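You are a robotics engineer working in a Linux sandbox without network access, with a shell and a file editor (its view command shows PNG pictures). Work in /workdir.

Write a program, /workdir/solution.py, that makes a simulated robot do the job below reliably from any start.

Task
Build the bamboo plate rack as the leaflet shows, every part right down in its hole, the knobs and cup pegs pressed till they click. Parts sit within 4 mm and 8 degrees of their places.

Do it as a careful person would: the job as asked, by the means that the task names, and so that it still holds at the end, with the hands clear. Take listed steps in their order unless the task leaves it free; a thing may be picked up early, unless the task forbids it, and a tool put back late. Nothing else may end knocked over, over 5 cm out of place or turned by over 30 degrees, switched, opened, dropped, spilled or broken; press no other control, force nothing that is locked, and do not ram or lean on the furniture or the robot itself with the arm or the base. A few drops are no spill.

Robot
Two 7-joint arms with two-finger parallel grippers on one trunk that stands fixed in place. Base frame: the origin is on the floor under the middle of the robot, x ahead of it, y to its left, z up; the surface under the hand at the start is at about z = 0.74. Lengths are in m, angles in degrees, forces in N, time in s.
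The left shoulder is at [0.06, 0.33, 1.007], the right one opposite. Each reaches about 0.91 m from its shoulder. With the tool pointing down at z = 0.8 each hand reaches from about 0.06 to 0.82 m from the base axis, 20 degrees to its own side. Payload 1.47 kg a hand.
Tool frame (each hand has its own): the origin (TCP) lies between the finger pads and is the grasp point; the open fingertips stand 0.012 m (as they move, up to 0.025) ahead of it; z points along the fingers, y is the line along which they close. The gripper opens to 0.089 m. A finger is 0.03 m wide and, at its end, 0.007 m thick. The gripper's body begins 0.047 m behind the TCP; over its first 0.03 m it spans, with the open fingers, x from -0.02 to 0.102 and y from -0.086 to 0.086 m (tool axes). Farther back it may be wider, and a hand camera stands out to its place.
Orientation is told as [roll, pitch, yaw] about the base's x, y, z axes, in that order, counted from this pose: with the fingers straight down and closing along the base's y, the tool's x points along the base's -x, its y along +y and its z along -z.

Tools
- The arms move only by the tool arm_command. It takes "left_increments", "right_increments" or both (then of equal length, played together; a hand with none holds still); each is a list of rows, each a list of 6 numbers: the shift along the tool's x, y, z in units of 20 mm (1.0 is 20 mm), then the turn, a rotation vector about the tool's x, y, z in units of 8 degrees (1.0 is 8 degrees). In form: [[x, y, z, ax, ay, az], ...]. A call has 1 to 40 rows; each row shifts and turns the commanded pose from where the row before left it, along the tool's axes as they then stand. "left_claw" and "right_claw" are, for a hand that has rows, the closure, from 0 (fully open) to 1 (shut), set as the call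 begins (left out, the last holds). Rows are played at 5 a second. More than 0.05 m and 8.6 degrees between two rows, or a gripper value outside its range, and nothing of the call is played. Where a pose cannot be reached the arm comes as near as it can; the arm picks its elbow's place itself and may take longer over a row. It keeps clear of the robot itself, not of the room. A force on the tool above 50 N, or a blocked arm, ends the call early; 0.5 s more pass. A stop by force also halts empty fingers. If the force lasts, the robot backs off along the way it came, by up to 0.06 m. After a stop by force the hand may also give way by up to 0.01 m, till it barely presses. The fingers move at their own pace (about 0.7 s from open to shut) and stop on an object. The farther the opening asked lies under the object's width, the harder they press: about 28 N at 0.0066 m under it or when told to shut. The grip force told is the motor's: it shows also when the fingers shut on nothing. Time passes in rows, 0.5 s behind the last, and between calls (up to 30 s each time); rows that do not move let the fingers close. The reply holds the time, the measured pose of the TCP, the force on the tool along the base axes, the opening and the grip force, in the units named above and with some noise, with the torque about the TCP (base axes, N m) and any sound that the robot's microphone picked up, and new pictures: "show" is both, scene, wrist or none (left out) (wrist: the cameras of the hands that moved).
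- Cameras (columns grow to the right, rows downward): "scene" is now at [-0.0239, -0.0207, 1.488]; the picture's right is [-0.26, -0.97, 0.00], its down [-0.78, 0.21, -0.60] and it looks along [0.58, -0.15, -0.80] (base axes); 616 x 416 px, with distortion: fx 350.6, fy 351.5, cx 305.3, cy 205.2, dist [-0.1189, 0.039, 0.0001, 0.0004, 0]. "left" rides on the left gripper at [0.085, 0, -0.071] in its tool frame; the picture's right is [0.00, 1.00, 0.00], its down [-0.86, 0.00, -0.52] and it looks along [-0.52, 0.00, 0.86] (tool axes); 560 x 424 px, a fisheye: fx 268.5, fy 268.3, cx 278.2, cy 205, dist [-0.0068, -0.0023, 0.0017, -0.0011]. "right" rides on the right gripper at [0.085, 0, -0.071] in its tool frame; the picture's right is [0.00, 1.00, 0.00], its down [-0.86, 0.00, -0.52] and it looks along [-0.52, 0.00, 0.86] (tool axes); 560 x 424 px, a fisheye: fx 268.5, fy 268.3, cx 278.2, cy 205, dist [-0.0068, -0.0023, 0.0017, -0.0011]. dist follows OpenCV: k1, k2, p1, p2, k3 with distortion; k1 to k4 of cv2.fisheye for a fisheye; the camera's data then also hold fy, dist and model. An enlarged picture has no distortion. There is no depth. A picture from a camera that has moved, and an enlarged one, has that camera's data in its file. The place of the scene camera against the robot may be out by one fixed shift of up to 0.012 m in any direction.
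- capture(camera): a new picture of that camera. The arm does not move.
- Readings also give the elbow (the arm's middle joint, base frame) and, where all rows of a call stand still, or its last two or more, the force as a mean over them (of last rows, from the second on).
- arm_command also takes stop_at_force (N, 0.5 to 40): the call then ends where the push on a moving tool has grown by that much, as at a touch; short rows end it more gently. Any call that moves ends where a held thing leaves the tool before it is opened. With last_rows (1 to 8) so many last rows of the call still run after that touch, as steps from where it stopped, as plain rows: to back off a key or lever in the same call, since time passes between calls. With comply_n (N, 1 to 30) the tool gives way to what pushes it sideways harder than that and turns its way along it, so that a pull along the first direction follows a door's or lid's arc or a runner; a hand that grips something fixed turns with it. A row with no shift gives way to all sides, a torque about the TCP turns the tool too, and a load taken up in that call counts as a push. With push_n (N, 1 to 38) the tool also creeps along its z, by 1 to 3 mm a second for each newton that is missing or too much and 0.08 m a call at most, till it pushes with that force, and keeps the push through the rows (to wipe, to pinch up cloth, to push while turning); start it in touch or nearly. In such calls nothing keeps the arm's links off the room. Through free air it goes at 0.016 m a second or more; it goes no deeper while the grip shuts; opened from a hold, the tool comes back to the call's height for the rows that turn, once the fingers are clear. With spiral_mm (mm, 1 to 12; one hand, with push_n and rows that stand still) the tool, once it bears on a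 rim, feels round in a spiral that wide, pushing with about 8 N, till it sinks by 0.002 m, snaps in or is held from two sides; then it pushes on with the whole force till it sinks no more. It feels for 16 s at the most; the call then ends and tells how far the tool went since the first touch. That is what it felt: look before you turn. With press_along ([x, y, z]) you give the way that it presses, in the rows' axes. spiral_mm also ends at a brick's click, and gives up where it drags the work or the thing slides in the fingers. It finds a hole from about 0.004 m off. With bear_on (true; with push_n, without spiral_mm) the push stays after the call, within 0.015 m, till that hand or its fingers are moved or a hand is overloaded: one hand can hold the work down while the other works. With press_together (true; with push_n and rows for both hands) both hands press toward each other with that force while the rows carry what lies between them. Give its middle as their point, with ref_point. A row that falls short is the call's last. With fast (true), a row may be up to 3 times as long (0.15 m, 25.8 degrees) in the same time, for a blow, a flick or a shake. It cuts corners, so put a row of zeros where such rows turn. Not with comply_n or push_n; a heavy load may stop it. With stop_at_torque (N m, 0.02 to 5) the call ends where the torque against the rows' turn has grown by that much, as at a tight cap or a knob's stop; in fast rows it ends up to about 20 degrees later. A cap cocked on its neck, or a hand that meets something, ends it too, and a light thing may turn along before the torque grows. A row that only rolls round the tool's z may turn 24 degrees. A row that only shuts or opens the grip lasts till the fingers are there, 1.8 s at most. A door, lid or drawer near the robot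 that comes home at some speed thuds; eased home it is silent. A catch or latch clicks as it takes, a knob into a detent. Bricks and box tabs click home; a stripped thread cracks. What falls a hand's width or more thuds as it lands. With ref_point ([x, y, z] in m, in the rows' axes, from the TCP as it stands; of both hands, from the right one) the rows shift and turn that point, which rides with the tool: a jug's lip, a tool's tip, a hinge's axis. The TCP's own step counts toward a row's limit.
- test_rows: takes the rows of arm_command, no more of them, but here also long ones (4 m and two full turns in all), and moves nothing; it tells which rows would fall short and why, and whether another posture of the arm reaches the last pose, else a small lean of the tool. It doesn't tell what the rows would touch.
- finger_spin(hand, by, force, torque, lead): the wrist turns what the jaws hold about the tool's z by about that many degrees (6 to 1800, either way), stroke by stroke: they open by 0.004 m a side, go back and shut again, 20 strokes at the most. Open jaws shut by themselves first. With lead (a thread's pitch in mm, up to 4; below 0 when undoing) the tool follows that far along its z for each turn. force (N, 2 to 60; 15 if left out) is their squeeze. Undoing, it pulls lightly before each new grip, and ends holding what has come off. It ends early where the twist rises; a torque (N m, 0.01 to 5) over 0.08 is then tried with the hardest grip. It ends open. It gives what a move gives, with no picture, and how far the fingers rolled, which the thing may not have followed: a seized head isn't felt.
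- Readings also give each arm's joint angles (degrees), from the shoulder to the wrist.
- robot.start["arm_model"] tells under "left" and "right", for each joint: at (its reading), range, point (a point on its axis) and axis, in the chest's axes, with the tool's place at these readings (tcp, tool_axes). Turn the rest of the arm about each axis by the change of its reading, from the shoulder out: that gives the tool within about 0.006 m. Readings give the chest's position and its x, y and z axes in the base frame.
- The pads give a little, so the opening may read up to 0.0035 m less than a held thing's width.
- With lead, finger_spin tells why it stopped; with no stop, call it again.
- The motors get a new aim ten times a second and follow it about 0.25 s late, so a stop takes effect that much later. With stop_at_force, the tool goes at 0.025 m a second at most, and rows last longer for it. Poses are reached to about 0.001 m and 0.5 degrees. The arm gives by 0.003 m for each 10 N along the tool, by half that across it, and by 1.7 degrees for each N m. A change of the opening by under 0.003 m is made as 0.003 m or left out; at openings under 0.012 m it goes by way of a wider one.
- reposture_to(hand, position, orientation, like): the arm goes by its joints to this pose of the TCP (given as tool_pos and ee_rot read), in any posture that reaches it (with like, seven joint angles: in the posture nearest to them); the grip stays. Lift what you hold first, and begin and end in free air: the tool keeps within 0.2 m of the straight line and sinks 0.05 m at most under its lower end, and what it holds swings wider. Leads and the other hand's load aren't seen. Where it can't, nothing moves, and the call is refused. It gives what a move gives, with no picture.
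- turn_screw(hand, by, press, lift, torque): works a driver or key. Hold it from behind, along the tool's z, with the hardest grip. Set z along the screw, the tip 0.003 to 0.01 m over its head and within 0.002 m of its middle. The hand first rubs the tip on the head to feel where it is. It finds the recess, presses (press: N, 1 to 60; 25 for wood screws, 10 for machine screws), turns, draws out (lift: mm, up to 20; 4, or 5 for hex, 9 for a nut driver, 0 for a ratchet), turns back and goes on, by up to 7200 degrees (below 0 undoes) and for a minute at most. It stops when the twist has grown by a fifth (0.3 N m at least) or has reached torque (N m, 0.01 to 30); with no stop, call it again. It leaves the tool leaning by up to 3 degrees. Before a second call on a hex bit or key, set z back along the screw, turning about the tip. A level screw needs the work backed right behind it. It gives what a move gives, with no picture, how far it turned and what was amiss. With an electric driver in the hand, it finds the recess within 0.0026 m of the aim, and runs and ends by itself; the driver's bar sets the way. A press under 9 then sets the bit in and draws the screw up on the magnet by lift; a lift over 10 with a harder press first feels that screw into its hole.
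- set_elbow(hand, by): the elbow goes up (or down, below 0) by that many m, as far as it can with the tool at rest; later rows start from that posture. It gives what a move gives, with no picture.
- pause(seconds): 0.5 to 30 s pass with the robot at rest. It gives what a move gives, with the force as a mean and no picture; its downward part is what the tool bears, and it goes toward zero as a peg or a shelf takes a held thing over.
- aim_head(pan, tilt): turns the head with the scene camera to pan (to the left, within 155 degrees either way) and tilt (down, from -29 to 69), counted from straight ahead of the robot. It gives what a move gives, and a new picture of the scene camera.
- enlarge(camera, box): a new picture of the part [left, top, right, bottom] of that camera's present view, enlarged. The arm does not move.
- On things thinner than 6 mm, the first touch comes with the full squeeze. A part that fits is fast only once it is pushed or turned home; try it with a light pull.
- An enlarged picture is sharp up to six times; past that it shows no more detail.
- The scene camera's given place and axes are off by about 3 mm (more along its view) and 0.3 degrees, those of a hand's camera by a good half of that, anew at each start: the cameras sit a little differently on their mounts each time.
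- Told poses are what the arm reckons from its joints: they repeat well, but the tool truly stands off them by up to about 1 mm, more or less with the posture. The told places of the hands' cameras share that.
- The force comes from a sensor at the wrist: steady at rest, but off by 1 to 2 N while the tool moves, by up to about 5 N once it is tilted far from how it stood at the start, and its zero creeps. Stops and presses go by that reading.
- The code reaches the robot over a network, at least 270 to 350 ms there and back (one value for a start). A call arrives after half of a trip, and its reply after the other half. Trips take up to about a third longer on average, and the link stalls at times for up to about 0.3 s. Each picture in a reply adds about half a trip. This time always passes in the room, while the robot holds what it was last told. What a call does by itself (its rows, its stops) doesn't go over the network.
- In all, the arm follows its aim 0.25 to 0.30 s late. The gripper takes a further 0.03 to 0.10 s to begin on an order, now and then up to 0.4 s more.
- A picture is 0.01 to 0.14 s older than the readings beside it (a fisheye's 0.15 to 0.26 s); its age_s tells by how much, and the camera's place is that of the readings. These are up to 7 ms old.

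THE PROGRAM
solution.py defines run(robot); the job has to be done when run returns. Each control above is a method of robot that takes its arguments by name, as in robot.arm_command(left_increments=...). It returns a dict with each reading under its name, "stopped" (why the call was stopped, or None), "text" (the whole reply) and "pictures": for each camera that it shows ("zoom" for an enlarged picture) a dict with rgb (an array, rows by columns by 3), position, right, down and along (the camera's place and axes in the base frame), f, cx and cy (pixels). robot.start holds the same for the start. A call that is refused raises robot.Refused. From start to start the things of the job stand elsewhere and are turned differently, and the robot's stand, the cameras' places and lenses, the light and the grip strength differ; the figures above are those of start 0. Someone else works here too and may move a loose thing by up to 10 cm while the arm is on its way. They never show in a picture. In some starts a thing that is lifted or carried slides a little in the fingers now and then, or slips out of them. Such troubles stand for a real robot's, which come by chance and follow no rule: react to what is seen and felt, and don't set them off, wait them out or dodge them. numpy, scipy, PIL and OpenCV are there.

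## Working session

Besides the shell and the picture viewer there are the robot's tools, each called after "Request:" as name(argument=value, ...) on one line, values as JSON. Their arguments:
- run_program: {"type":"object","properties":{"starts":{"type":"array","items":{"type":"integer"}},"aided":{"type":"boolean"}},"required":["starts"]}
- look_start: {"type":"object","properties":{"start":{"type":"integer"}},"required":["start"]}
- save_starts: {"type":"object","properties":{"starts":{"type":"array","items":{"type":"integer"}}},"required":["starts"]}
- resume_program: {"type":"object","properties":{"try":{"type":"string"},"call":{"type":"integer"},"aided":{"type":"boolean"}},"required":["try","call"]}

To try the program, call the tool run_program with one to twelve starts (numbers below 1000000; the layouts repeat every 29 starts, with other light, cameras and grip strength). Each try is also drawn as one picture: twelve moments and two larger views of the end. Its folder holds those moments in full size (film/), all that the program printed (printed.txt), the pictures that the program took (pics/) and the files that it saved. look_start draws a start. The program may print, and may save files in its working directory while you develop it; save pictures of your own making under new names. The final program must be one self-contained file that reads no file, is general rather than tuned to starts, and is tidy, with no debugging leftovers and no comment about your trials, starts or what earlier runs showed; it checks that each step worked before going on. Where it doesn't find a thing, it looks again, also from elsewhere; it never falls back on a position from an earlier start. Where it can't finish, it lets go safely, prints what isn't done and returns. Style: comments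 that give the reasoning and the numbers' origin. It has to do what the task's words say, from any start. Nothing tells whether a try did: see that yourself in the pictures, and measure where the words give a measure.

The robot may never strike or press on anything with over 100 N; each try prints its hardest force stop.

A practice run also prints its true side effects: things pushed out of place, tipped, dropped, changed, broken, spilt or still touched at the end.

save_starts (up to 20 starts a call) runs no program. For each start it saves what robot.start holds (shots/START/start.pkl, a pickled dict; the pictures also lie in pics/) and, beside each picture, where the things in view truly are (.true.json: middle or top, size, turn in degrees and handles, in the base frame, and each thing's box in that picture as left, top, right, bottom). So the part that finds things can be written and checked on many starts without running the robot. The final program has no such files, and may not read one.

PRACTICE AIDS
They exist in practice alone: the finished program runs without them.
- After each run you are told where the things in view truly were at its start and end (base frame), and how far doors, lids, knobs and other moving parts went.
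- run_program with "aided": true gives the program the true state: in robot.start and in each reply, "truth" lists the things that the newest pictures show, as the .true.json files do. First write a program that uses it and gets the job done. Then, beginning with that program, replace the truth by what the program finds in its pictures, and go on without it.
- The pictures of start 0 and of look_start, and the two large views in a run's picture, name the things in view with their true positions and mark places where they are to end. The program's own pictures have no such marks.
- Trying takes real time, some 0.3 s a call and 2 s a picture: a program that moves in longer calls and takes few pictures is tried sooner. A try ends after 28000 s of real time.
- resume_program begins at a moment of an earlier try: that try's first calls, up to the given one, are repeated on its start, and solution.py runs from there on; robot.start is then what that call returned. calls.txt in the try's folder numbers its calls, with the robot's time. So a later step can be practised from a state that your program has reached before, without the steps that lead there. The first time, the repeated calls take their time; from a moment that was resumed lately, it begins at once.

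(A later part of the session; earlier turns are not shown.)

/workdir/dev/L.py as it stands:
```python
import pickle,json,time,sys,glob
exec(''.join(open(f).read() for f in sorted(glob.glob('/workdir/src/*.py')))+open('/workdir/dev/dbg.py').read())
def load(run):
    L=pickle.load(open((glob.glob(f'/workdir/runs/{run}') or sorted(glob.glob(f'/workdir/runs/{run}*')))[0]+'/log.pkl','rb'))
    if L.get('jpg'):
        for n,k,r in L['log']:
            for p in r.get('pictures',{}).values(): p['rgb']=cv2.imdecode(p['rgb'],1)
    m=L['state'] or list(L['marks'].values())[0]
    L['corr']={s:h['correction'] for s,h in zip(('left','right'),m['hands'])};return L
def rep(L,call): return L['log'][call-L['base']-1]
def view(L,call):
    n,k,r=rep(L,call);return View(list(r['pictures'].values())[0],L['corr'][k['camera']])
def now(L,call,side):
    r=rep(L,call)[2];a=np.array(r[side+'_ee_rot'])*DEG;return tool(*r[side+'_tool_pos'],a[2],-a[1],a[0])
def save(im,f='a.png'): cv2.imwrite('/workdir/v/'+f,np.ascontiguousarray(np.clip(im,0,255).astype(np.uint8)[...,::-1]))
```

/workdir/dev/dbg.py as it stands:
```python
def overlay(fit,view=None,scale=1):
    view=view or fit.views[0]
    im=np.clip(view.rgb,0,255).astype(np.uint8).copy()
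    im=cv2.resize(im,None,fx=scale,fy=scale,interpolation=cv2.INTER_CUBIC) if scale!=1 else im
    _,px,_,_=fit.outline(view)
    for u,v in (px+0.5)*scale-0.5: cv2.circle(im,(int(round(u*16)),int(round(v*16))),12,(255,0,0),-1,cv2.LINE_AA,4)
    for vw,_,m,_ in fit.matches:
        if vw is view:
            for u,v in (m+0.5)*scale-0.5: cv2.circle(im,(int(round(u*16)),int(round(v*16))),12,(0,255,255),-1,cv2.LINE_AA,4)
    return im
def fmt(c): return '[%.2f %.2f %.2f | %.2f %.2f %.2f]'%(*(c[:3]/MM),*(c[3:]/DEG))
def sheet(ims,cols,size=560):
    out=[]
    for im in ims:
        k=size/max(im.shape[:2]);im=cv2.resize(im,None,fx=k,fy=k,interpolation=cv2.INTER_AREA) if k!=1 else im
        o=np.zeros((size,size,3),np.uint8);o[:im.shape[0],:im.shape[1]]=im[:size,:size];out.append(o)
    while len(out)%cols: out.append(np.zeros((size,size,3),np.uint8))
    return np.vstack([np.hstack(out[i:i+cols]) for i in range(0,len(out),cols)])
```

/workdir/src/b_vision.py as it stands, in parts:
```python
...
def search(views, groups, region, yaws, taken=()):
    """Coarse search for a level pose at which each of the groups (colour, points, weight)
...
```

```bash
cd /workdir && cat dev/wrap.py; cat dev/falls.py; cat dev/off.py; cat tr.sh last.sh; ls runs/055_start17
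```

```text
# ---- development harness (not part of the final program) ----
import pickle, re, os, base64, zlib, sys, traceback
class Logged:
    def __init__(self, robot):
        self.robot, self.start, self.log = robot, robot.start, []
        self.Refused = robot.Refused; self.held = []; self.hands = []
        self.trace = open('trace.txt', 'w')
    def note(self, *a):
        print(*a, file=self.trace, flush=True)
    def __getattr__(self, name):
        def call(**k):
            r = getattr(self.robot, name)(**k)
            self.log.append((name, k, r)); self.held.append([None if h.load is None else (h.load.kind.name, h.held) for h in self.hands])
            side = 'left' if 'left_increments' in k or k.get('hand') == 'left' or k.get('camera') == 'left' else 'right'
            extra = [l for l in r['text'].split('\n') if not re.match(r'(left_|right_|time_s|chest|head pan|\w+ joints allow)', l)]
            o = {a: b for a, b in k.items() if not a.endswith('increments') and a not in ('position', 'orientation', 'like', 'hand')}
            if name in ('arm_command', 'reposture_to', 'pause', 'set_elbow'):
                self.note('%d t=%.1f %s n=%d' % (len(self.log) + BASE, r['time_s'], side[0], len(k.get(side + '_increments', []))), r[side + '_tool_pos'], r[side + '_ee_rot'], 'F', r[side + '_force'], 'w', r[side + '_width'], r[side + '_gripper_force'],
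                          {a[-8:]: (round(b, 2) if isinstance(b, float) else b) for a, b in o.items()}, 'J', r[side + '_joint angles'], re.sub(r'the force on the tool changed.*?got', '', ' '.join(extra))[:260])
            else:
                self.note(len(self.log) + BASE, name, o, ' '.join(extra)[:200] if name == 'test_rows' else '')
            return r
        return call
def overlay(fit,view=None,scale=1):
    view=view or fit.views[-1]
    im=np.clip(view.rgb,0,255).astype(np.uint8).copy()
    im=cv2.resize(im,None,fx=scale,fy=scale,interpolation=cv2.INTER_CUBIC) if scale!=1 else im
    _,px,_,_=fit.outline(view)
    for u,v in (px+0.5)*scale-0.5: cv2.circle(im,(int(round(u*16)),int(round(v*16))),12,(255,0,0),-1,cv2.LINE_AA,4)
    for vw,_,m,_ in fit.matches:
        if vw is view:
            for u,v in (m+0.5)*scale-0.5: cv2.circle(im,(int(round(u*16)),int(round(v*16))),12,(0,255,255),-1,cv2.LINE_AA,4)
    return im
def fmt(c): return '[%.2f %.2f %.2f | %.2f %.2f %.2f]'%(*(c[:3]/MM),*(c[3:]/DEG))
KINDS = {k.name: k for k in (POSTS, PEGS, KNOBS, POTS, RAILS, HOOPS)}
def snapshot(job):
    def thing(t):
        d = {k: v for k, v in t.__dict__.items() if k not in ('balls', 'finder', 'misses')}
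        d['kind'] = t.kind and t.kind.name; d['parent'] = None if t.parent is None else job.things.index(t.parent)
        if t.kind: d['seat'] = next((i for i, s in enumerate(job.SEATS) if s is t.seat), None)
        return d
    return dict(ground=job.ground, things=[thing(t) for t in job.things], hands=[dict(aim=h.aim, correction=h.correction, claw=h.claw, lens=h.lens, mount=h.mount) for h in job.hands])
def restore(job, s):
    job.add = lambda thing, views: (setattr(thing, "local", pose(*np.random.rand(3))), job.things.append(thing)); job.wide_views = lambda *a: []
    for h in job.hands: h.swing = lambda *a: None
    job.survey(); del job.add, job.wide_views
    for h in job.hands: del h.swing
    for t, d in zip(job.things, s['things']):
        t.local = d['local']; t.parent = None if d['parent'] is None else job.things[d['parent']]
        if t.kind:
            t.astray = d.get('astray', False); t.sunk = d['sunk']; t.seat = job.SEATS[d['seat']] if d.get('seat') is not None else (job.SEATS[0]._replace() if d.get('seated') else None)
    for h, d in zip(job.hands, s['hands']): h.__dict__.update(d)
    if len(s['things']) < len(job.things): job.things.pop(); job.find_bounds()
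    job.ground = s['ground'] if 'ground' in s else ConvexHull(np.vstack([apply(t.pose, t.balls[:, :3])[:, :2] for t in job.things if t is not job.leaflet])).equations
plain_run = run
def some_drops(*sets):
    def choose(robot):
        rng = np.random.default_rng(int(abs(robot.start['right_tool_pos'][1]) * 1e4) + sets[0][0])
        return {k: rng.uniform(0.1, 0.9) for k in sets[rng.integers(len(sets))]}
    return choose
def lift_drops(*sets):
    def choose(robot):
        rng = np.random.default_rng(int(abs(robot.start['right_tool_pos'][1]) * 1e4) + sets[0][0])
        return {k: -rng.uniform(0.2, 1) for k in sets[rng.integers(len(sets))]}
    return choose
def run(robot):
    import time
    global Job
    state = pickle.loads(zlib.decompress(base64.b64decode(STATE))) if STATE else None
    if state: robot.start['pictures'] = {h: dict(d['lens'], rgb=np.zeros((2, 2, 3))) for h, d in zip(('left', 'right'), state['hands'])}
    if state: robot.start['arm_model'] = state['arm_model']
    tips = dict(TIPS); R = Logged(robot); marks = {}; count = [0]; stats = []; falls = []; drops = dict(DROPS(robot) if callable(DROPS) else DROPS)
    init = Fit.__init__
    def show(self, who, t=0):
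        count[0] += 1; name = 'fit_%03d_%d_%s' % (len(R.log) + BASE, count[0], who)
        R.note('   ', name, self.shape.look, fmt(self.change), 'sup %.2f sw %.2f n=%d' % (self.support, self.swell / MM, sum(len(m[1]) for m in self.matches)))
        cv2.imwrite(name + '.jpg', overlay(self)[::-1, ::-1, ::-1], [cv2.IMWRITE_JPEG_QUALITY, 88])
    recent = []
    def logged_fit(self, *a, **k):
        init(self, *a, **k); f = sys._getframe(1); who = f.f_code.co_name
        if who.startswith('<'): who = f.f_back.f_code.co_name
        if who in ('fit_in_hand', 'fit_fallen', 'rail_by_holes'): recent.append(self)
        else: show(self, who)
        if who == 'stands' and self.support < 0.55: print('  stands %.2f' % self.support)
    Fit.__init__ = logged_fit
    arrive, spiral, press = Hand.arrive, Hand.spiral, Hand.press
    def logged_arrive(self, g):
        m = untwist(inv(g) @ self.now)
        if np.linalg.norm(m[:3]) > 1.2 * MM: R.note('      miss', fmt(m))
        arrive(self, g)
    def logged_spiral(self, w):
        z, t = self.now[2, 3], self.reply['time_s']; spiral(self, w)
        stats.append('sp%s%.0f/%.0fs' % (self.load.name[-4:] if self.load else '', (z - self.now[2, 3]) / MM, self.reply['time_s'] - t))
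    Hand.arrive, Hand.spiral = logged_arrive, logged_spiral
    Plain = Job
    class Dev(Plain):
        def __init__(self, robot):
            Plain.__init__(self, robot); R.hands = self.hands; self.SEATS = Plain.seats(self)
        def seats(self): return self.SEATS
        def survey(self):
            if state and not hasattr(self, 'restoring'):
                self.restoring = True; restore(self, state)
                if 'slip' in state:
                    h, kind, held, at = state['slip']
                    for hand in self.hands: hand.aim = hand.now
                    part = min((t for t in self.things if t.name == kind and t.seat is None), key=lambda t: np.linalg.norm(t.pose[:2, 3] - at[:2]))
                    hand = self.hands[h]; hand.claw = 1.0
                    if state.get('hold'): hand.load, hand.held, hand.width, hand.source = part, held, part.kind.grips[0].width, moved(part.pose, z=part.sunk + 15 * MM)
                    else: part.come_loose(hand.now @ held); self.find_fallen(part)
            else: Plain.survey(self)
        def fit_in_hand(self, hand, views, floor=0.0):
            old = hand.held; del recent[:]
            def aside(hand, why):
                T = views[-1].told @ inv(hand.mount); k = int(np.argmin([np.abs(f.pose - T @ hand.held).max() for f in recent]))
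                show(recent[k], 'hand%d' % k); stats.append('tipped'); Plain.set_aside(self, hand, why)
            self.set_aside = aside
            try: Plain.fit_in_hand(self, hand, views, floor)
            finally: del self.set_aside
            T = views[-1].told @ inv(hand.mount); k = int(np.argmin([np.abs(f.pose - T @ hand.held).max() for f in recent]))
            show(recent[k], 'hand%d' % k); mid = [0, 0, hand.load.kind.shape.height / 2]
            d = (apply(hand.held, mid) - apply(old, mid)) / MM; R.note('      held change', np.round(d, 1), 'plain sup %.2f' % recent[0].support)
            if np.abs(d).max() > 2.5: stats.append('slid%s%s' % (hand.load.name[-4:], str(np.round(d).astype(int).tolist()).replace(' ', '')))
        def fit_fallen(self, part, views, region):
            del recent[:]; best = Plain.fit_fallen(self, part, views, region); mid = [0, 0, part.kind.shape.height / 2]
            def d(f): return '%s lean %.0f c%s s%.2f' % (np.round(apply(f.pose, mid), 4).tolist(), lean_of(f.pose) / DEG, [int(100 * f.contrast(v)) for v in views], f.support)
            R.note('   fallen', recent.index(best), d(best))
            near = sorted(R.log[-1][2].get('truth') or [], key=lambda t: np.linalg.norm(t['centre'] - apply(best.pose, mid)))[:1]
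            R.note('   truth', [(t['name'], t['centre'], t['tilt']) for t in near])
            ims = []
            for v in views:
                u, w = np.clip(v.project(apply(best.pose, mid)), 0, 559).astype(int); h = 280 if part.kind is RAILS else 130
                ims.append(cv2.resize(np.pad(overlay(best, v), ((h, h), (h, h), (0, 0)))[w:w + 2 * h, u:u + 2 * h], (400, 400)))
            cv2.imwrite('fallen_%03d.jpg' % (len(R.log) + BASE), np.hstack(ims)[..., ::-1])
            falls.append(dict(call=len(R.log) + BASE, state=snapshot(self), part=self.things.index(part), region=region, pose=best.pose))
            stats.append('f%s%.0f' % (part.name[-4:], lean_of(best.pose) / DEG) if best.support > 0.65 else 'f?')
            return best
        def plan_righting(self, part, seat):
            found = Plain.plan_righting(self, part, seat)
            if not found: return R.note('   righting: none')
            plan, stop = found
            R.note('   righting', plan.hand.side, 'cost %.1f' % plan.cost, 'lean at take %.0f' % (lean_of(part.pose @ plan.turn @ plan.grip.pose @ inv(tool())) / DEG), 'stop', np.round(stop[:3, 3], 3), '%.0f' % (lean_of(stop) / DEG))
            return plan, stop
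        def aim_at_seat(self, hand, seat, turn):
            share = drops.pop(next(i for i, s in enumerate(self.SEATS) if s is seat), None)
            if share is not None:
                goal = moved(seat.parent.pose @ seat.local @ turn @ inv(hand.held), z=seat.kind.depth + seat.kind.hover + 25 * MM)
                other = self.left if hand is self.right else self.right
                if np.linalg.norm((other.aim - self.rest(other))[:3, 3]) > 0.02: self.go(other, self.rest(other))
                stops = self.route(hand, goal, hand.opening)
                if share < 0:
                    hand.move(moved(hand.aim, z=-share * (stops[0][0] - hand.aim)[2, 3] + MM)); self.dropping(hand, [STILL] * 3, 6)
                hand.move(stops[0][0])
                at = share * (len(stops) - 1); i = min(int(at), len(stops) - 2)
                for stop in stops[1:i + 1]: hand.swing(*stop)
                joints = stops[i][1] + (at - i) * (stops[i + 1][1] - stops[i][1]); hand.swing(hand.arm.forward(joints)[0], joints)
                self.dropping(hand, hand.rows([moved(hand.aim, *(stops[i + 1][0] - stops[i][0])[:3, 3] * 0.1)], 20 * MM) + [STILL] * 2, 12)
            if getattr(self, 'last', None) is seat: stats.append('again' + seat.kind.name[-4:])
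            self.last = seat; Plain.aim_at_seat(self, hand, seat, turn)
        def put(self, hand, seat):
            tip = tips.pop(next(i for i, s in enumerate(self.SEATS) if s is seat), None)
            if tip == 'a': stats.append('aside'); self.set_aside(hand, 'is handed over')
            if tip: hand.held = pose(z=20 * MM, pitch=tip * DEG) @ pose(z=-20 * MM) @ hand.held
            return Plain.put(self, hand, seat)
        def dropping(self, hand, rows, by):
            R.arm_command(**{hand.side + '_increments': rows, hand.side + '_claw': 1 - (hand.width + by * MM) / WIDE_OPEN})
            hand.play([STILL] * 3)
        def look_for(self, thing):
            Plain.look_for(self, thing)
            if 'slide' in tips and thing.kind and thing.astray and not hasattr(thing, 'slid'):
                thing.slid = 1; mid = [0, 0, thing.kind.shape.height / 2]; a = apply(thing.pose, mid); plan = self.plan_slide(thing)
                if self.slide_clear(thing):
                    self.find_fallen(thing); stats.append('SLID%s>%s' % (np.round(plan[2][:2] / MM).astype(int).tolist(), np.round((apply(thing.pose, mid) - a) / MM).astype(int).tolist()))
                else: stats.append('noslide')
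        def push_home(self, part):
            if part.kind is not KNOBS: stats.append('push' + part.name[-4:])
            Plain.push_home(self, part)
        def find_again(self, thing, near=True):
            old = thing.pose; found = Plain.find_again(self, thing, near); print('  found', found, thing.name, np.round((thing.pose - old)[:2, 3] / MM)); return found
        def persist(self, action, *a, **kw):
            if kw: return Plain.persist(self, action, *a, **kw)
            if action.__name__ == 'calibrate':
                if not state:
                    Plain.persist(self, action, *a); R.note('correction', a[0].side, fmt(untwist(a[0].correction)))
                return
            k = next(i for i, s in enumerate(self.SEATS) if s is a[0])
            if state and k < state['step']: return
            marks[k] = dict(snapshot(self), call=len(R.log) + BASE, step=k)
            if k >= UNTIL: return
            R.note('==== step', k, a[0].kind.name, 'call', len(R.log) + BASE)
            dropped = k in drops; n = len(stats)
            try:
                Plain.persist(self, action, *a)
                if dropped: stats.append('OK%d' % k)
            except Trouble as e:
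                if not dropped or k < 3: raise
                stats.append('LOST%d' % k); print('  lost:', e)
                for h in self.hands:
                    if h.load: self.put_back(h)
                for t in self.things:
                    if t.astray: t.astray, t.seat, t.pose = False, self.SEATS[0]._replace(), moved(t.pose, z=-5 * (bottom(t.pose, t.balls) > 0.79))
    Job = Dev; tinit = Trouble.__init__
    def logged_trouble(self, *a):
        tinit(self, *a); R.note('!!!! TROUBLE', a[0])
        if 'truth' in robot.start: R.capture(camera='scene')
    Trouble.__init__ = logged_trouble
    globals()['print'] = lambda *a, **k: None if str(a[0]).startswith('Trying') and DROPS else __import__('builtins').print(*a, **k)
    try:
        plain_run(R)
    except Exception:
        print(traceback.format_exc().strip().split('\n')[-1][-200:]); R.note(traceback.format_exc())
    finally:
        print(' '.join(stats), 't=%.0f' % max(h.reply['time_s'] for h in R.hands))
        Fit.__init__, Hand.arrive, Hand.spiral, Job, Trouble.__init__ = init, arrive, spiral, Plain, tinit
        for n, k, r in R.log:
            for p in r.get('pictures', {}).values(): p['rgb'] = cv2.imencode('.jpg', np.asarray(p['rgb'], np.uint8), [cv2.IMWRITE_JPEG_QUALITY, 96])[1]
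        pickle.dump(dict(start=robot.start, log=R.log, held=R.held, marks=marks, falls=falls, base=BASE, state=state, jpg=True), open('log.pkl', 'wb'))
# falls.py RUN [indices]: fit_fallen again, offline, against the truth
exec(open('/workdir/dev/off.py').read())
def fall_cases(run):
    L=load(run)
    for f in L['falls']:
        r=Rb();r.start=dict(L['start']);m=f['state']
        r.start['pictures']={h:dict(d['lens'],rgb=np.zeros((2,2,3))) for h,d in zip(('left','right'),m['hands'])}
        j=Job(r);j.SEATS=j.seats();restore(j,m);part=j.things[f['part']];views=[]
        calls=[c for c in range(L['base']+1,f['call']+1) if rep(L,c)[0]=='enlarge'][-3:]
        for c in calls:
            side=rep(L,c)[1]['camera'];h=j.left if side=='left' else j.right;h.reply=rep(L,c-1)[2]
            v=View(list(rep(L,c)[2]['pictures'].values())[0],h.correction);v.hidden=j.hider(h,part);views.append(v)
        truth={}
        for c in calls:
            for t in rep(L,c)[2].get('truth') or []: truth[tuple(t['centre'])]=t
        yield L,f,j,part,views,list(truth.values())
if __name__=='__main__' and len(sys.argv)>1:
    rows=[]
    for run in sys.argv[1].split(','):
      for i,(L,f,j,part,views,truth) in enumerate(fall_cases(run)):
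        if len(sys.argv)>2 and str(i) not in sys.argv[2:]: continue
        t0=time.time();best=j.fit_fallen(part,views,f['region']);mid=apply(best.pose,[0,0,part.kind.shape.height/2])
        near=min(truth,key=lambda t:np.linalg.norm(t['centre']-mid),default=dict(name='',centre=[0,0,0],tilt=0))
        print(run,i,f['call'],part.name,np.round(mid,3),'lean %.0f'%(lean_of(best.pose)/DEG),'z',np.round(best.pose[:3,2],2),'c',[int(100*best.contrast(v)) for v in views],'s %.2f stray %.2f'%(best.support,stray_share(views,part.kind.shape,best.pose)),'|',near['name'],near['centre'],near['tilt'],'%.0fs'%(time.time()-t0))
        ims=[]
        for v in views:
            u,w=np.clip(v.project(mid),0,559).astype(int);h=280 if part.kind is RAILS else 120
            ims.append(cv2.resize(np.pad(overlay(best,v),((h,h),(h,h),(0,0)))[w:w+2*h,u:u+2*h],(260,260)))
        rows.append(np.hstack(ims))
    if len(rows)%2 and len(rows)>1: rows.append(rows[0]*0)
    save(np.vstack([np.hstack(rows[k:k+2]) for k in range(0,len(rows),2)]))
# offline job at a mark of a run
exec(open('/workdir/dev/L.py').read())
DROPS={};TIPS={};UNTIL=99;BASE=0;STATE='';exec(open('/workdir/dev/wrap.py').read())
class Rb: pass
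def offline(run,step):
    L=pickle.load(open(sorted(glob.glob(f'/workdir/runs/{run}*'))[0]+'/log.pkl','rb'));m=L['marks'][step]
    r=Rb();r.start=dict(L['start']);r.start['pictures']={h:dict(d['lens'],rgb=np.zeros((2,2,3))) for h,d in zip(('left','right'),m['hands'])}
    j=Job(r);j.SEATS=j.seats();restore(j,m)
    for h in j.hands:
        rs=[x[2] for x in L['log'][:max(m['call']-L['base'],0)] if h.side+'_tool_pos' in x[2]]
        if rs: h.reply=rs[-1]
    return j
#!/bin/bash
# tr.sh run [from] [to] [width]: trace without joints
d=$(ls -d /workdir/runs/$1* | head -1); sed -n "${2:-1},${3:-9999}p" $d/trace.txt | sed -E "s/ J \[[^]]*\]//; s/'(t_claw|t_claw|eft_claw|ght_claw)': /c/; s/stopped in row/STOP/; s/the force on the tool changed by as much as was asked; the command[^.]*\././; s/\{|\}|'//g; s/, /,/g" | cut -c1-${4:-200}
#!/bin/bash
cd /workdir; d=$(ls -d runs/* | tail -1); echo $d; date; cut -c1-${1:-260} $d/printed.txt
calls.txt
fallen_101.jpg
fallen_115.jpg
fallen_136.jpg
fallen_177.jpg
fallen_196.jpg
fallen_247.jpg
fallen_266.jpg
fallen_322.jpg
fallen_347.jpg
fallen_372.jpg
fallen_397.jpg
fallen_422.jpg
fallen_447.jpg
fallen_472.jpg
fallen_497.jpg
film
film.png
fit_019_1_calibrate.jpg
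fit_022_2_calibrate.jpg
fit_025_3_calibrate.jpg
fit_030_4_calibrate.jpg
fit_033_5_calibrate.jpg
fit_036_6_calibrate.jpg
fit_041_7_sight.jpg
fit_051_8_hand0.jpg
fit_051_9_aim_at_seat.jpg
fit_056_10_stands.jpg
fit_061_11_sight.jpg
fit_072_12_hand0.jpg
fit_072_13_aim_at_seat.jpg
fit_077_14_stands.jpg
fit_081_15_sight.jpg
fit_081_16_sight.jpg
fit_081_17_sight.jpg
fit_139_18_sight.jpg
fit_139_19_sight.jpg
fit_139_20_sight.jpg
fit_149_21_hand0.jpg
fit_149_22_aim_at_seat.jpg
fit_154_23_stands.jpg
fit_157_24_sight.jpg
fit_199_25_sight.jpg
fit_210_26_hand6.jpg
fit_210_27_aim_at_seat.jpg
fit_213_28_hand0.jpg
fit_216_29_stands.jpg
fit_269_30_sight.jpg
fit_280_31_hand0.jpg
fit_280_32_aim_at_seat.jpg
fit_283_33_hand7.jpg
fit_286_34_stands.jpg
fit_301_35_sight.jpg
fit_516_36_sight.jpg
fit_527_37_hand0.jpg
fit_527_38_aim_at_seat.jpg
fit_538_39_stands.jpg
log.pkl
pics
printed.txt
solution.py
trace.txt
```

```bash
cd /workdir && for s in 17 18 14; do echo "== $s"; cat runs/055_start$s/printed.txt | cut -c1-220 | tail -30; done
```

```text
== 17
  lost: the fallen cup peg can't be found
The rack is built.
frail90 frail91 SLID[-6, -24]>[-53, -57, 0] frail0 OK2 fknob0 fknob0 SLID[-25, 0]>[5, 0, 0] OK3 fknob0 fknob0 f? f? f? f? f? f? f? f? LOST5 t=1377
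== 18
  lost: the fallen cup peg can't be found
The rack is built.
frail0 frail0 SLID[-22, 12]>[-21, 14, 0] OK2 fknob4 fknob3 SLID[-6, -24]>[-7, -23, -1] OK3 f peg89 f? f? f? f? f? f? f? LOST5 f peg89 f peg88 SLID[-24, 6]>[-8, 4, -1] f peg0 again peg t=1326
== 14
  lost: the fallen knob can't be found
  found True frame [0. 0.]
  stands 0.25
  lost: the fallen cup peg can't be found
The rack is built.
frail0 frail0 SLID[-18, 18]>[-19, 18, 0] frail0 frail0 OK2 f? f? f? f? f? f? f? f? LOST4 slid peg[0,0,-8] again peg slid peg[-1,0,6] push peg f? f? f peg91 f? f? f? f? f? LOST5 t=1540
```

```bash
cd /workdir && for s in 17 18 14; do echo "== $s"; grep -n -E "fallen|truth|TROUBLE|==== step|righting|thud" runs/055_start$s/trace.txt | cut -c1-200 | sed -n '/step 5/,$p' | head -30; done
```

```text
== 17
375:==== step 5 cup peg call 297
393:!!!! TROUBLE the cup peg has slipped out of the fingers
405:   fallen 6 [0.7163, 0.0871, 0.7678] lean 97 c[53, 5, 2] s0.11
406:   truth []
432:   fallen 11 [0.4221, -0.6953, 0.7466] lean 90 c[57, 58, 42] s0.52
433:   truth []
460:   fallen 9 [0.423, -0.6941, 0.7443] lean 93 c[59, 54, 40] s0.51
461:   truth []
488:   fallen 3 [0.512, -0.623, 0.7477] lean 90 c[47, 45, 51] s0.42
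489:   truth []
508:!!!! TROUBLE the fallen cup peg can't be found
518:   fallen 19 [0.5622, -0.0368, 0.7499] lean 92 c[48, 43, 38] s0.62
519:   truth []
545:   fallen 9 [0.4238, -0.6934, 0.7451] lean 92 c[57, 54, 41] s0.48
546:   truth []
574:   fallen 13 [0.4231, -0.6891, 0.7666] lean 81 c[59, 47, 37] s0.38
575:   truth []
603:   fallen 9 [0.4239, -0.6934, 0.7454] lean 92 c[56, 52, 42] s0.46
604:   truth []
623:!!!! TROUBLE the fallen cup peg can't be found
624:==== step 6 cup peg call 513
644:529 t=1357.8 r n=18 [0.5995, -0.0113, 0.9242] [0.3, -8.6, -4.7] F [0.0, 0.2, 1.5] w 0.014 25.9 {'at_force': 9, 'ght_claw': 1.0} J [31.2, 27.1, 1.1, 89.6, -6.5, 56.5, -139.9] heard: thud stopped in
== 18
308:==== step 5 cup peg call 244
324:!!!! TROUBLE the cup peg has slipped out of the fingers
335:   fallen 1 [0.5481, -0.1323, 0.7479] lean 89 c[68, 52, 36] s0.68
336:   truth []
346:   fallen 15 [0.5471, -0.1263, 0.752] lean 91 c[55, 46, 39] s0.56
347:   truth []
375:   fallen 17 [0.3156, -0.6578, 0.7605] lean 103 c[54, 51, 55] s0.43
376:   truth []
403:   fallen 18 [0.4611, -0.5724, 0.7482] lean 89 c[50, 45, 55] s0.48
404:   truth []
422:!!!! TROUBLE the fallen cup peg can't be found
433:   fallen 2 [0.5476, -0.1373, 0.75] lean 89 c[53, 45, 39] s0.62
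434:   truth []
461:   fallen 3 [0.461, -0.5722, 0.7477] lean 90 c[50, 45, 55] s0.45
462:   truth []
488:   fallen 3 [0.4615, -0.5714, 0.7446] lean 94 c[45, 46, 52] s0.41
489:   truth []
518:   fallen 3 [0.2436, 0.3023, 0.7403] lean 94 c[24, 34, 34] s0.29
519:   truth []
535:!!!! TROUBLE the fallen cup peg can't be found
536:==== step 6 cup peg call 443
546:452 t=1117.8 r n=0 [0.4236, -0.1784, 0.9113] [0.2, -8.1, 60.1] F [-0.1, 0.3, 0.1] w 0.0 21.6 {} J [18.3, -14.5, 2.0, 143.6, 8.3, 45.1, 134.6] heard: thud stopped (right hand): the held thing left 
549:!!!! TROUBLE the cup peg has slipped out of the fingers
560:   fallen 6 [0.3808, -0.1943, 0.7489] lean 89 c[82, 82, 80] s0.99
561:   truth []
577:   fallen 14 [0.3733, -0.1907, 0.7481] lean 88 c[82, 81, 81] s0.99
578:   truth []
579:   righting right cost 1.2 lean at take 33 stop [0.349 0.089 0.74 ] 0
604:   fallen 15 [0.3499, 0.0878, 0.778] lean 0 c[77, 76, 77] s1.00
605:   truth []
== 14
488:==== step 5 cup peg call 402
512:!!!! TROUBLE the rack isn't where it was
551:!!!! TROUBLE the cup peg isn't right down
562:!!!! TROUBLE the fingers missed the cup peg
573:   fallen 2 [0.627, -0.104, 0.754] lean 90 c[65, 68, 67] s0.00
574:   truth []
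601:   fallen 12 [0.4656, -0.788, 0.7686] lean 92 c[52, 54, 55] s0.65
602:   truth []
628:   fallen 12 [0.466, -0.7884, 0.7685] lean 91 c[55, 55, 54] s0.73
629:   truth []
639:   fallen 11 [0.4721, -0.7879, 0.7703] lean 90 c[56, 57, 45] s0.60
640:   truth []
657:!!!! TROUBLE the fallen cup peg can't be found
667:   fallen 13 [0.4724, -0.7881, 0.7691] lean 91 c[54, 58, 44] s0.61
668:   truth []
695:   fallen 19 [0.4737, -0.7396, 0.755] lean 82 c[56, 61, 50] s0.55
696:   truth []
723:   fallen 6 [0.4761, -0.2223, 0.7707] lean 88 c[44, 72, 80] s0.00
724:   truth []
752:   fallen 6 [0.4723, -0.7884, 0.7689] lean 89 c[54, 57, 56] s0.61
753:   truth []
771:!!!! TROUBLE the fallen cup peg can't be found
772:==== step 6 cup peg call 645
```

```bash
cd /workdir && python3 - <<'E'
import cv2,numpy as np
ims=[cv2.imread(f'runs/055_start{s}/film/'+sorted(__import__('os').listdir(f'runs/055_start{s}/film'))[-1]) for s in (17,18,14)]
print([i.shape for i in ims]); import os; print(sorted(os.listdir('runs/055_start17/film')))
cv2.imwrite('v/a.png',np.vstack(ims))
E
```

```text
[(400, 640, 3), (400, 640, 3), (400, 640, 3)]
['00_0s.png', '01_42s.png', '02_82s.png', '03_123s.png', '04_180s.png', '05_318s.png', '06_452s.png', '07_622s.png', '08_869s.png', '09_1021s.png', '10_1214s.png', '11_1378s.png']
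```

View /workdir/v/a.png

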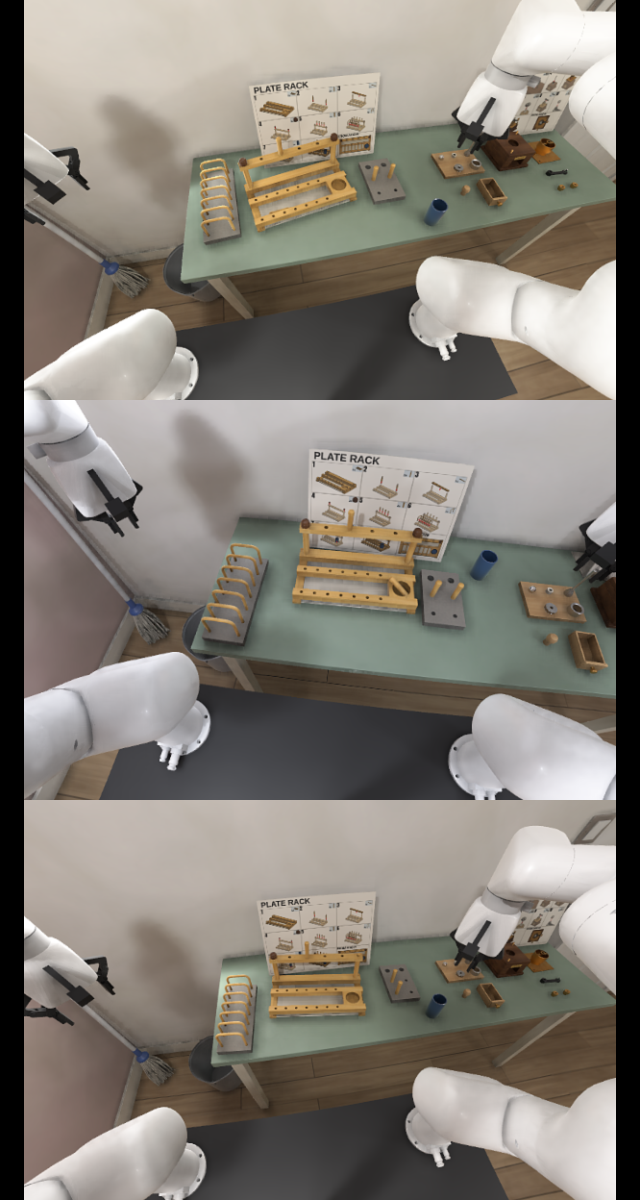

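```bash
cd /workdir && python3 - <<'E'
import cv2,numpy as np,glob
fs=['runs/055_start17/fallen_322.jpg','runs/055_start17/fallen_422.jpg']+sorted(glob.glob('runs/055_start18/fallen_*.jpg'))[4:6]
print(fs)
cv2.imwrite('v/b.png',np.vstack([cv2.resize(cv2.imread(f),None,fx=.8,fy=.8) for f in fs]))
E
```

```text
['runs/055_start17/fallen_322.jpg', 'runs/055_start17/fallen_422.jpg', 'runs/055_start18/fallen_268.jpg', 'runs/055_start18/fallen_277.jpg']
```

View /workdir/v/b.png

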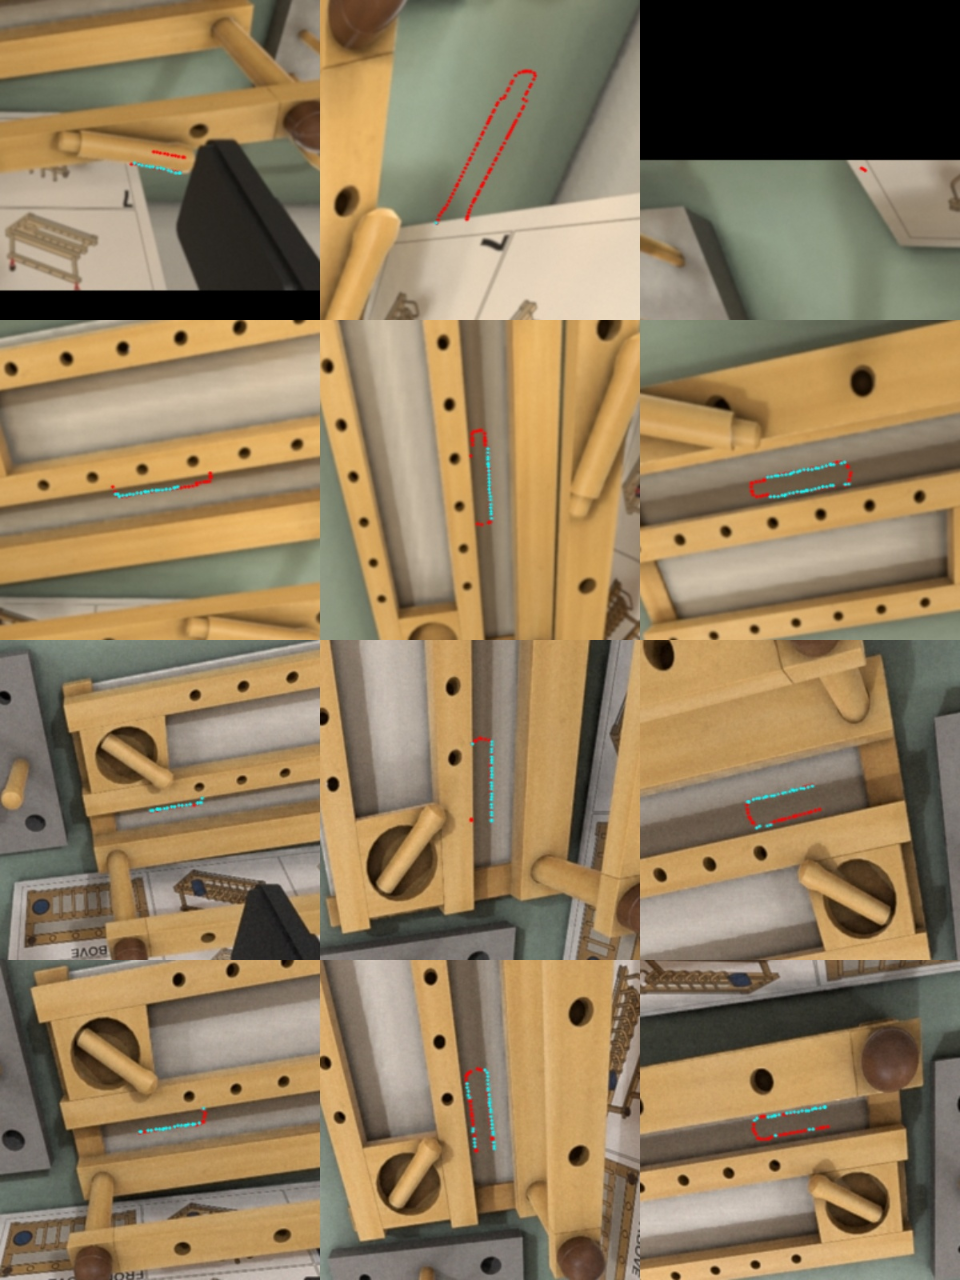

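```bash
cd /workdir && for d in runs/0[2-5]*; do p=$d/printed.txt; [ -f $p ] && grep -H -E "lost:|Stopped" $p | sed 's/runs\///; s/\/printed.txt//' | cut -c1-110; done | tail -70; echo; for k in 0 1 2 3 4 5 6 7 8; do echo step $k OK $(cat runs/0[3-5]*/printed.txt | grep -o "OK$k " | wc -l) LOST $(cat runs/0[3-5]*/printed.txt | grep -o "LOST$k " | wc -l); done
```

```text
026_start14:Stopped: the fingers met something on their way to the hoop.
028_start14:Stopped: the fingers missed the hoop.
030_start1:  lost: the fallen knob can't be found
030_start1:  lost: the hoop isn't right down
030_start1:  lost: no hand reaches the fallen pot
030_start15:Stopped: the left arm can't reach its goal.
030_start16:  lost: no hand reaches both a knob and its seat
030_start16:  lost: the fingers missed the cup peg
030_start16:  lost: the right hand fell short of its goal (None)
030_start16:  lost: the fallen pot can't be found
030_start17:  lost: no hand reaches the fallen knob
030_start2:  lost: the rack isn't where it was
030_start2:Stopped: the rack isn't where it was.
030_start7:Stopped: no hand reaches the fallen post.
030_start8:Stopped: no hand reaches both a cup rail and its seat.
030_start9:  lost: no hand reaches both a knob and its seat
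030_start9:  lost: the left hand has no clear way
031_start10:  lost: the right hand has no clear way
031_start11:  lost: the right arm can't reach its goal
031_start11:Stopped: the right arm can't reach its goal.
031_start13:Stopped: the fallen cup rail can't be found.
031_start3:  lost: the fallen knob can't be found
031_start3:  lost: no hand reaches the fallen cup peg
031_start3:  lost: the fallen hoop can't be found
031_start3:  lost: no hand reaches the fallen hoop
031_start3:Stopped: the rack isn't where it was.
031_start4:  lost: the fallen knob can't be found
031_start4:  lost: no hand reaches the fallen cup peg
031_start4:  lost: the fallen pot can't be found
031_start6:  lost: the knob doesn't go in
031_start6:  lost: no hand reaches the fallen cup peg
031_start8:  lost: no hand reaches the fallen hoop
031_start8:  lost: no hand reaches the fallen hoop
032_start1:Stopped: no hand reaches the fallen post.
032_start10:Stopped: no hand reaches the fallen post.
032_start11:  lost: the right hand has no clear way
032_start15:  lost: the left arm can't reach its goal
032_start15:Stopped: the left arm can't reach its goal.
032_start18:Stopped: the right hand fell short of its goal (stopped (right hand): the held thing left the tool
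033_start1:Stopped: no hand reaches both a post and its seat.
033_start15:Stopped: the cup peg isn't where it was.
033_start18:  lost: the fallen hoop can't be found
033_start18:  lost: the fallen hoop can't be found
034_start15:Stopped: no hand reaches both a cup peg and its seat.
035_start0:  lost: the fallen hoop can't be found
035_start0:Stopped: the hoop isn't where it was.
035_start12:  lost: the right hand has no clear way
035_start13:  lost: the knob doesn't go in
035_start2:Stopped: the fallen hoop can't be found.
038_start33:Stopped: the fallen cup rail can't be found.
038_start36:Stopped: the right hand has no clear way.
038_start37:Stopped: no hand reaches both a cup peg and its seat.
039_start37:Stopped: the fallen cup peg can't be found.
041_start36:Stopped: the right hand has no clear way.
045_start20:Stopped: the cup rail has no way to its seat as it is held.
045_start22:Stopped: no hand reaches both a hoop and its seat.
045_start49:Stopped: no hand reaches both a cup rail and its seat.
045_start51:Stopped: no hand reaches both a hoop and its seat.
046_start20:Stopped: the cup rail has no way to its seat as it is held.
046_start22:Stopped: no hand reaches both a hoop and its seat.
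049_start98:Stopped: the fallen knob can't be found.
050_start103:Stopped: no hand reaches both a cup rail and its seat.
052_start103:Stopped: the cup rail had to be slid clear.
054_start4:Stopped: the fallen cup rail can't be found.
055_start1:Stopped: no hand reaches both a cup rail and its seat.
055_start14:  lost: the fallen knob can't be found
055_start14:  lost: the fallen cup peg can't be found
055_start15:  lost: no hand reaches both a knob and its seat
055_start17:  lost: the fallen cup peg can't be found
055_start18:  lost: the fallen cup peg can't be found

step 0 OK 7 LOST 0
step 1 OK 14 LOST 0
step 2 OK 21 LOST 0
step 3 OK 4 LOST 5
step 4 OK 9 LOST 5
step 5 OK 6 LOST 5
step 6 OK 7 LOST 2
step 7 OK 4 LOST 1
step 8 OK 0 LOST 0
```

```bash
cd /workdir && cat dev/L.py; grep -l "slipped" runs/0*/printed.txt | while read f; do echo $f $(grep -o "the [a-z ]* has slipped" $f | sed 's/the //; s/ has slipped//' | tr '\n' ','); done | sed 's/runs\///; s/\/printed.txt//' | tail -50
```

```text
import pickle,json,time,sys,glob
exec(''.join(open(f).read() for f in sorted(glob.glob('/workdir/src/*.py')))+open('/workdir/dev/dbg.py').read())
def load(run):
    L=pickle.load(open((glob.glob(f'/workdir/runs/{run}') or sorted(glob.glob(f'/workdir/runs/{run}*')))[0]+'/log.pkl','rb'))
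    if L.get('jpg'):
        for n,k,r in L['log']:
            for p in r.get('pictures',{}).values(): p['rgb']=cv2.imdecode(p['rgb'],1)
    m=L['state'] or list(L['marks'].values())[0]
    L['corr']={s:h['correction'] for s,h in zip(('left','right'),m['hands'])};return L
def rep(L,call): return L['log'][call-L['base']-1]
def view(L,call):
    n,k,r=rep(L,call);return View(list(r['pictures'].values())[0],L['corr'][k['camera']])
def now(L,call,side):
    r=rep(L,call)[2];a=np.array(r[side+'_ee_rot'])*DEG;return tool(*r[side+'_tool_pos'],a[2],-a[1],a[0])
def save(im,f='a.png'): cv2.imwrite('/workdir/v/'+f,np.ascontiguousarray(np.clip(im,0,255).astype(np.uint8)[...,::-1]))
020_start14 hoop,
020_start3 cup rail,
022_start5 post,
034_start15 cup peg,
038_start31 post,
038_start35 hoop,
038_start36 cup rail,
039_start37 cup peg,
041_start41 cup peg,
043_start43 cup peg,
043_start48 hoop,
043_start62 cup peg,
044_start66 cup peg,
045_start24 cup peg,
045_start49 cup rail,
045_start51 hoop,
048_start85 knob,
049_start101 hoop,
049_start95 pot,
049_start98 knob,
049_start99 cup rail,
050_start103 cup rail,
050_start104 cup rail,hoop,
050_start105 cup peg,
```

```bash
cd /workdir && cat > dev/t1.py <<'E'
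__name__='x';exec(open('/workdir/dev/falls.py').read())
import os
rows=[]
for run in sorted(os.listdir('runs')):
    if not os.path.exists(f'runs/{run}/log.pkl') or not glob.glob(f'runs/{run}/fallen_*'): continue
    t=open(f'runs/{run}/printed.txt').read()
    if not re.search(r'f peg|fpost|fallen (cup peg|post)',t): continue
    print(run,' '.join(re.findall(r'f peg\d+|fpost\d+|f\?|LOST\d|OK\d+',t))[:150])
E
python3 dev/t1.py
```

```text
022_start5 
030_start1 f? f? LOST3 f peg88 f peg0 OK6 OK10 LOST1 LOST1
030_start15 fpost90 fpost90
030_start16 LOST3 f? f peg88 f peg88 f peg93 f peg90 LOST6 OK10 f? LOST1 f? f? f? f? LOST1
030_start17 fpost121 fpost90 fpost0 OK1 OK2 LOST4 f peg103 f peg103 f peg0 OK7 OK12
030_start2 fpost0 OK1 OK2 OK4 f peg90 f peg88 f peg0 LOST7
030_start7 fpost89 fpost89 fpost90 fpost90
030_start9 LOST3 f peg0 OK6 LOST1 OK14 OK16
031_start10 fpost0 OK0 OK4 f peg70 f peg0 OK5 f? LOST9 OK12
031_start13 fpost0 OK1 f? f? f? f?
031_start3 fpost90 fpost90 fpost0 OK0 f? f? f? f? LOST4 f peg89 f peg88 f peg88 f peg88 LOST5 f? f? f? f? LOST9 LOST1
031_start4 f? f? f? f? LOST3 f peg89 f peg89 f peg90 f peg88 LOST6 OK11 OK15 f? f? f? f? LOST1
031_start6 fpost0 OK0 LOST4 f peg90 f peg89 f peg90 f peg89 LOST5 OK9 OK12
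031_start8 OK3 f peg90 f peg89 f peg89 f peg88 f peg0 OK6 LOST1 LOST1 OK16
032_start1 fpost90 fpost90 fpost90 fpost90 fpost90
032_start10 fpost89 fpost90 fpost90 fpost90 fpost90
032_start11 fpost0 OK1 OK9 OK10 OK12 LOST1
032_start15 fpost0 OK1 LOST9
032_start18 fpost0 OK1
033_start1 fpost90 OK0 fpost90 fpost90 fpost90 fpost90 fpost90 fpost90 fpost90
033_start11 fpost0 OK1 OK9 OK10 OK12 OK14 f? f? f? f?
033_start15 fpost90 fpost90 fpost0 OK1
033_start18 fpost0 OK1 f? f? f? f? f? f? f? f? f? f? f? f? f? f? f? f? f? f? f? f? f? f? f? f? f? f? f? f? LOST9 f? f? f? f? f? f? f? f? f? f? f? f? f? f? f? f? f
034_start15 f peg16 f peg88 f peg20 f peg88 f peg89 f peg89 f peg89 f peg90 f peg89 f peg89
035_start0 fpost0 OK0 OK4 f peg0 OK5 OK11 f? f? f? f? f? f? f? f? LOST1
035_start12 fpost0 OK0 OK4 f peg88 f peg0 OK5 OK11 OK14 LOST1
035_start13 fpost0 OK1 LOST3 f peg0 OK6 OK10 OK13 OK16
035_start16 fpost0 OK0 OK4 f peg90 f peg89 f peg0 OK5 OK11 OK14 f? OK16
035_start19 OK2 OK4 f peg89 f peg88 f peg0 OK7 OK9 OK12 OK15
035_start2 OK2 OK4 f peg0 OK7 OK9 OK12 f? f? f? f? f? f? f? f?
035_start5 OK2 OK4 f peg89 f peg0 OK7 OK9 OK12 OK15
035_start7 fpost0 OK1 OK3 f peg0 OK6 OK10 OK13 OK16
038_start31 fpost0
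038_start37 f peg90 f peg91 f peg108 f peg92 f peg92 f peg92 f peg90
039_start37 f peg89 f peg89 f? f? f? f? f? f? f? f?
041_start33 f peg0 f peg0
041_start41 f peg89 f peg0 f peg0
043_start43 f peg92 f peg88 f peg0
043_start48 f peg0
043_start62 f peg89 f peg0
044_start66 f peg90 f peg0 f peg19 f peg18
047_start20 fpost0 f peg0
047_start22 fpost0 f peg0
047_start23 fpost0 f peg0
047_start27 fpost0 f peg0
055_start1 fpost0 OK1
055_start13 fpost90 fpost0 OK1 OK2 f peg91 OK6
055_start14 OK2 f? f? f? f? f? f? f? f? LOST4 f? f? f peg91 f? f? f? f? f? LOST5
055_start15 OK2 LOST4 f peg0 OK5
055_start17 OK2 OK3 f? f? f? f? f? f? f? f? LOST5
055_start18 OK2 OK3 f peg89 f? f? f? f? f? f? f? LOST5 f peg89 f peg88 f peg0
055_start19 OK2 OK4 f peg89 f peg88 f peg0 OK5
055_start4 fpost90 fpost90 fpost0 OK1 OK2 f peg0 f peg89 f peg88 f peg0 OK6
```

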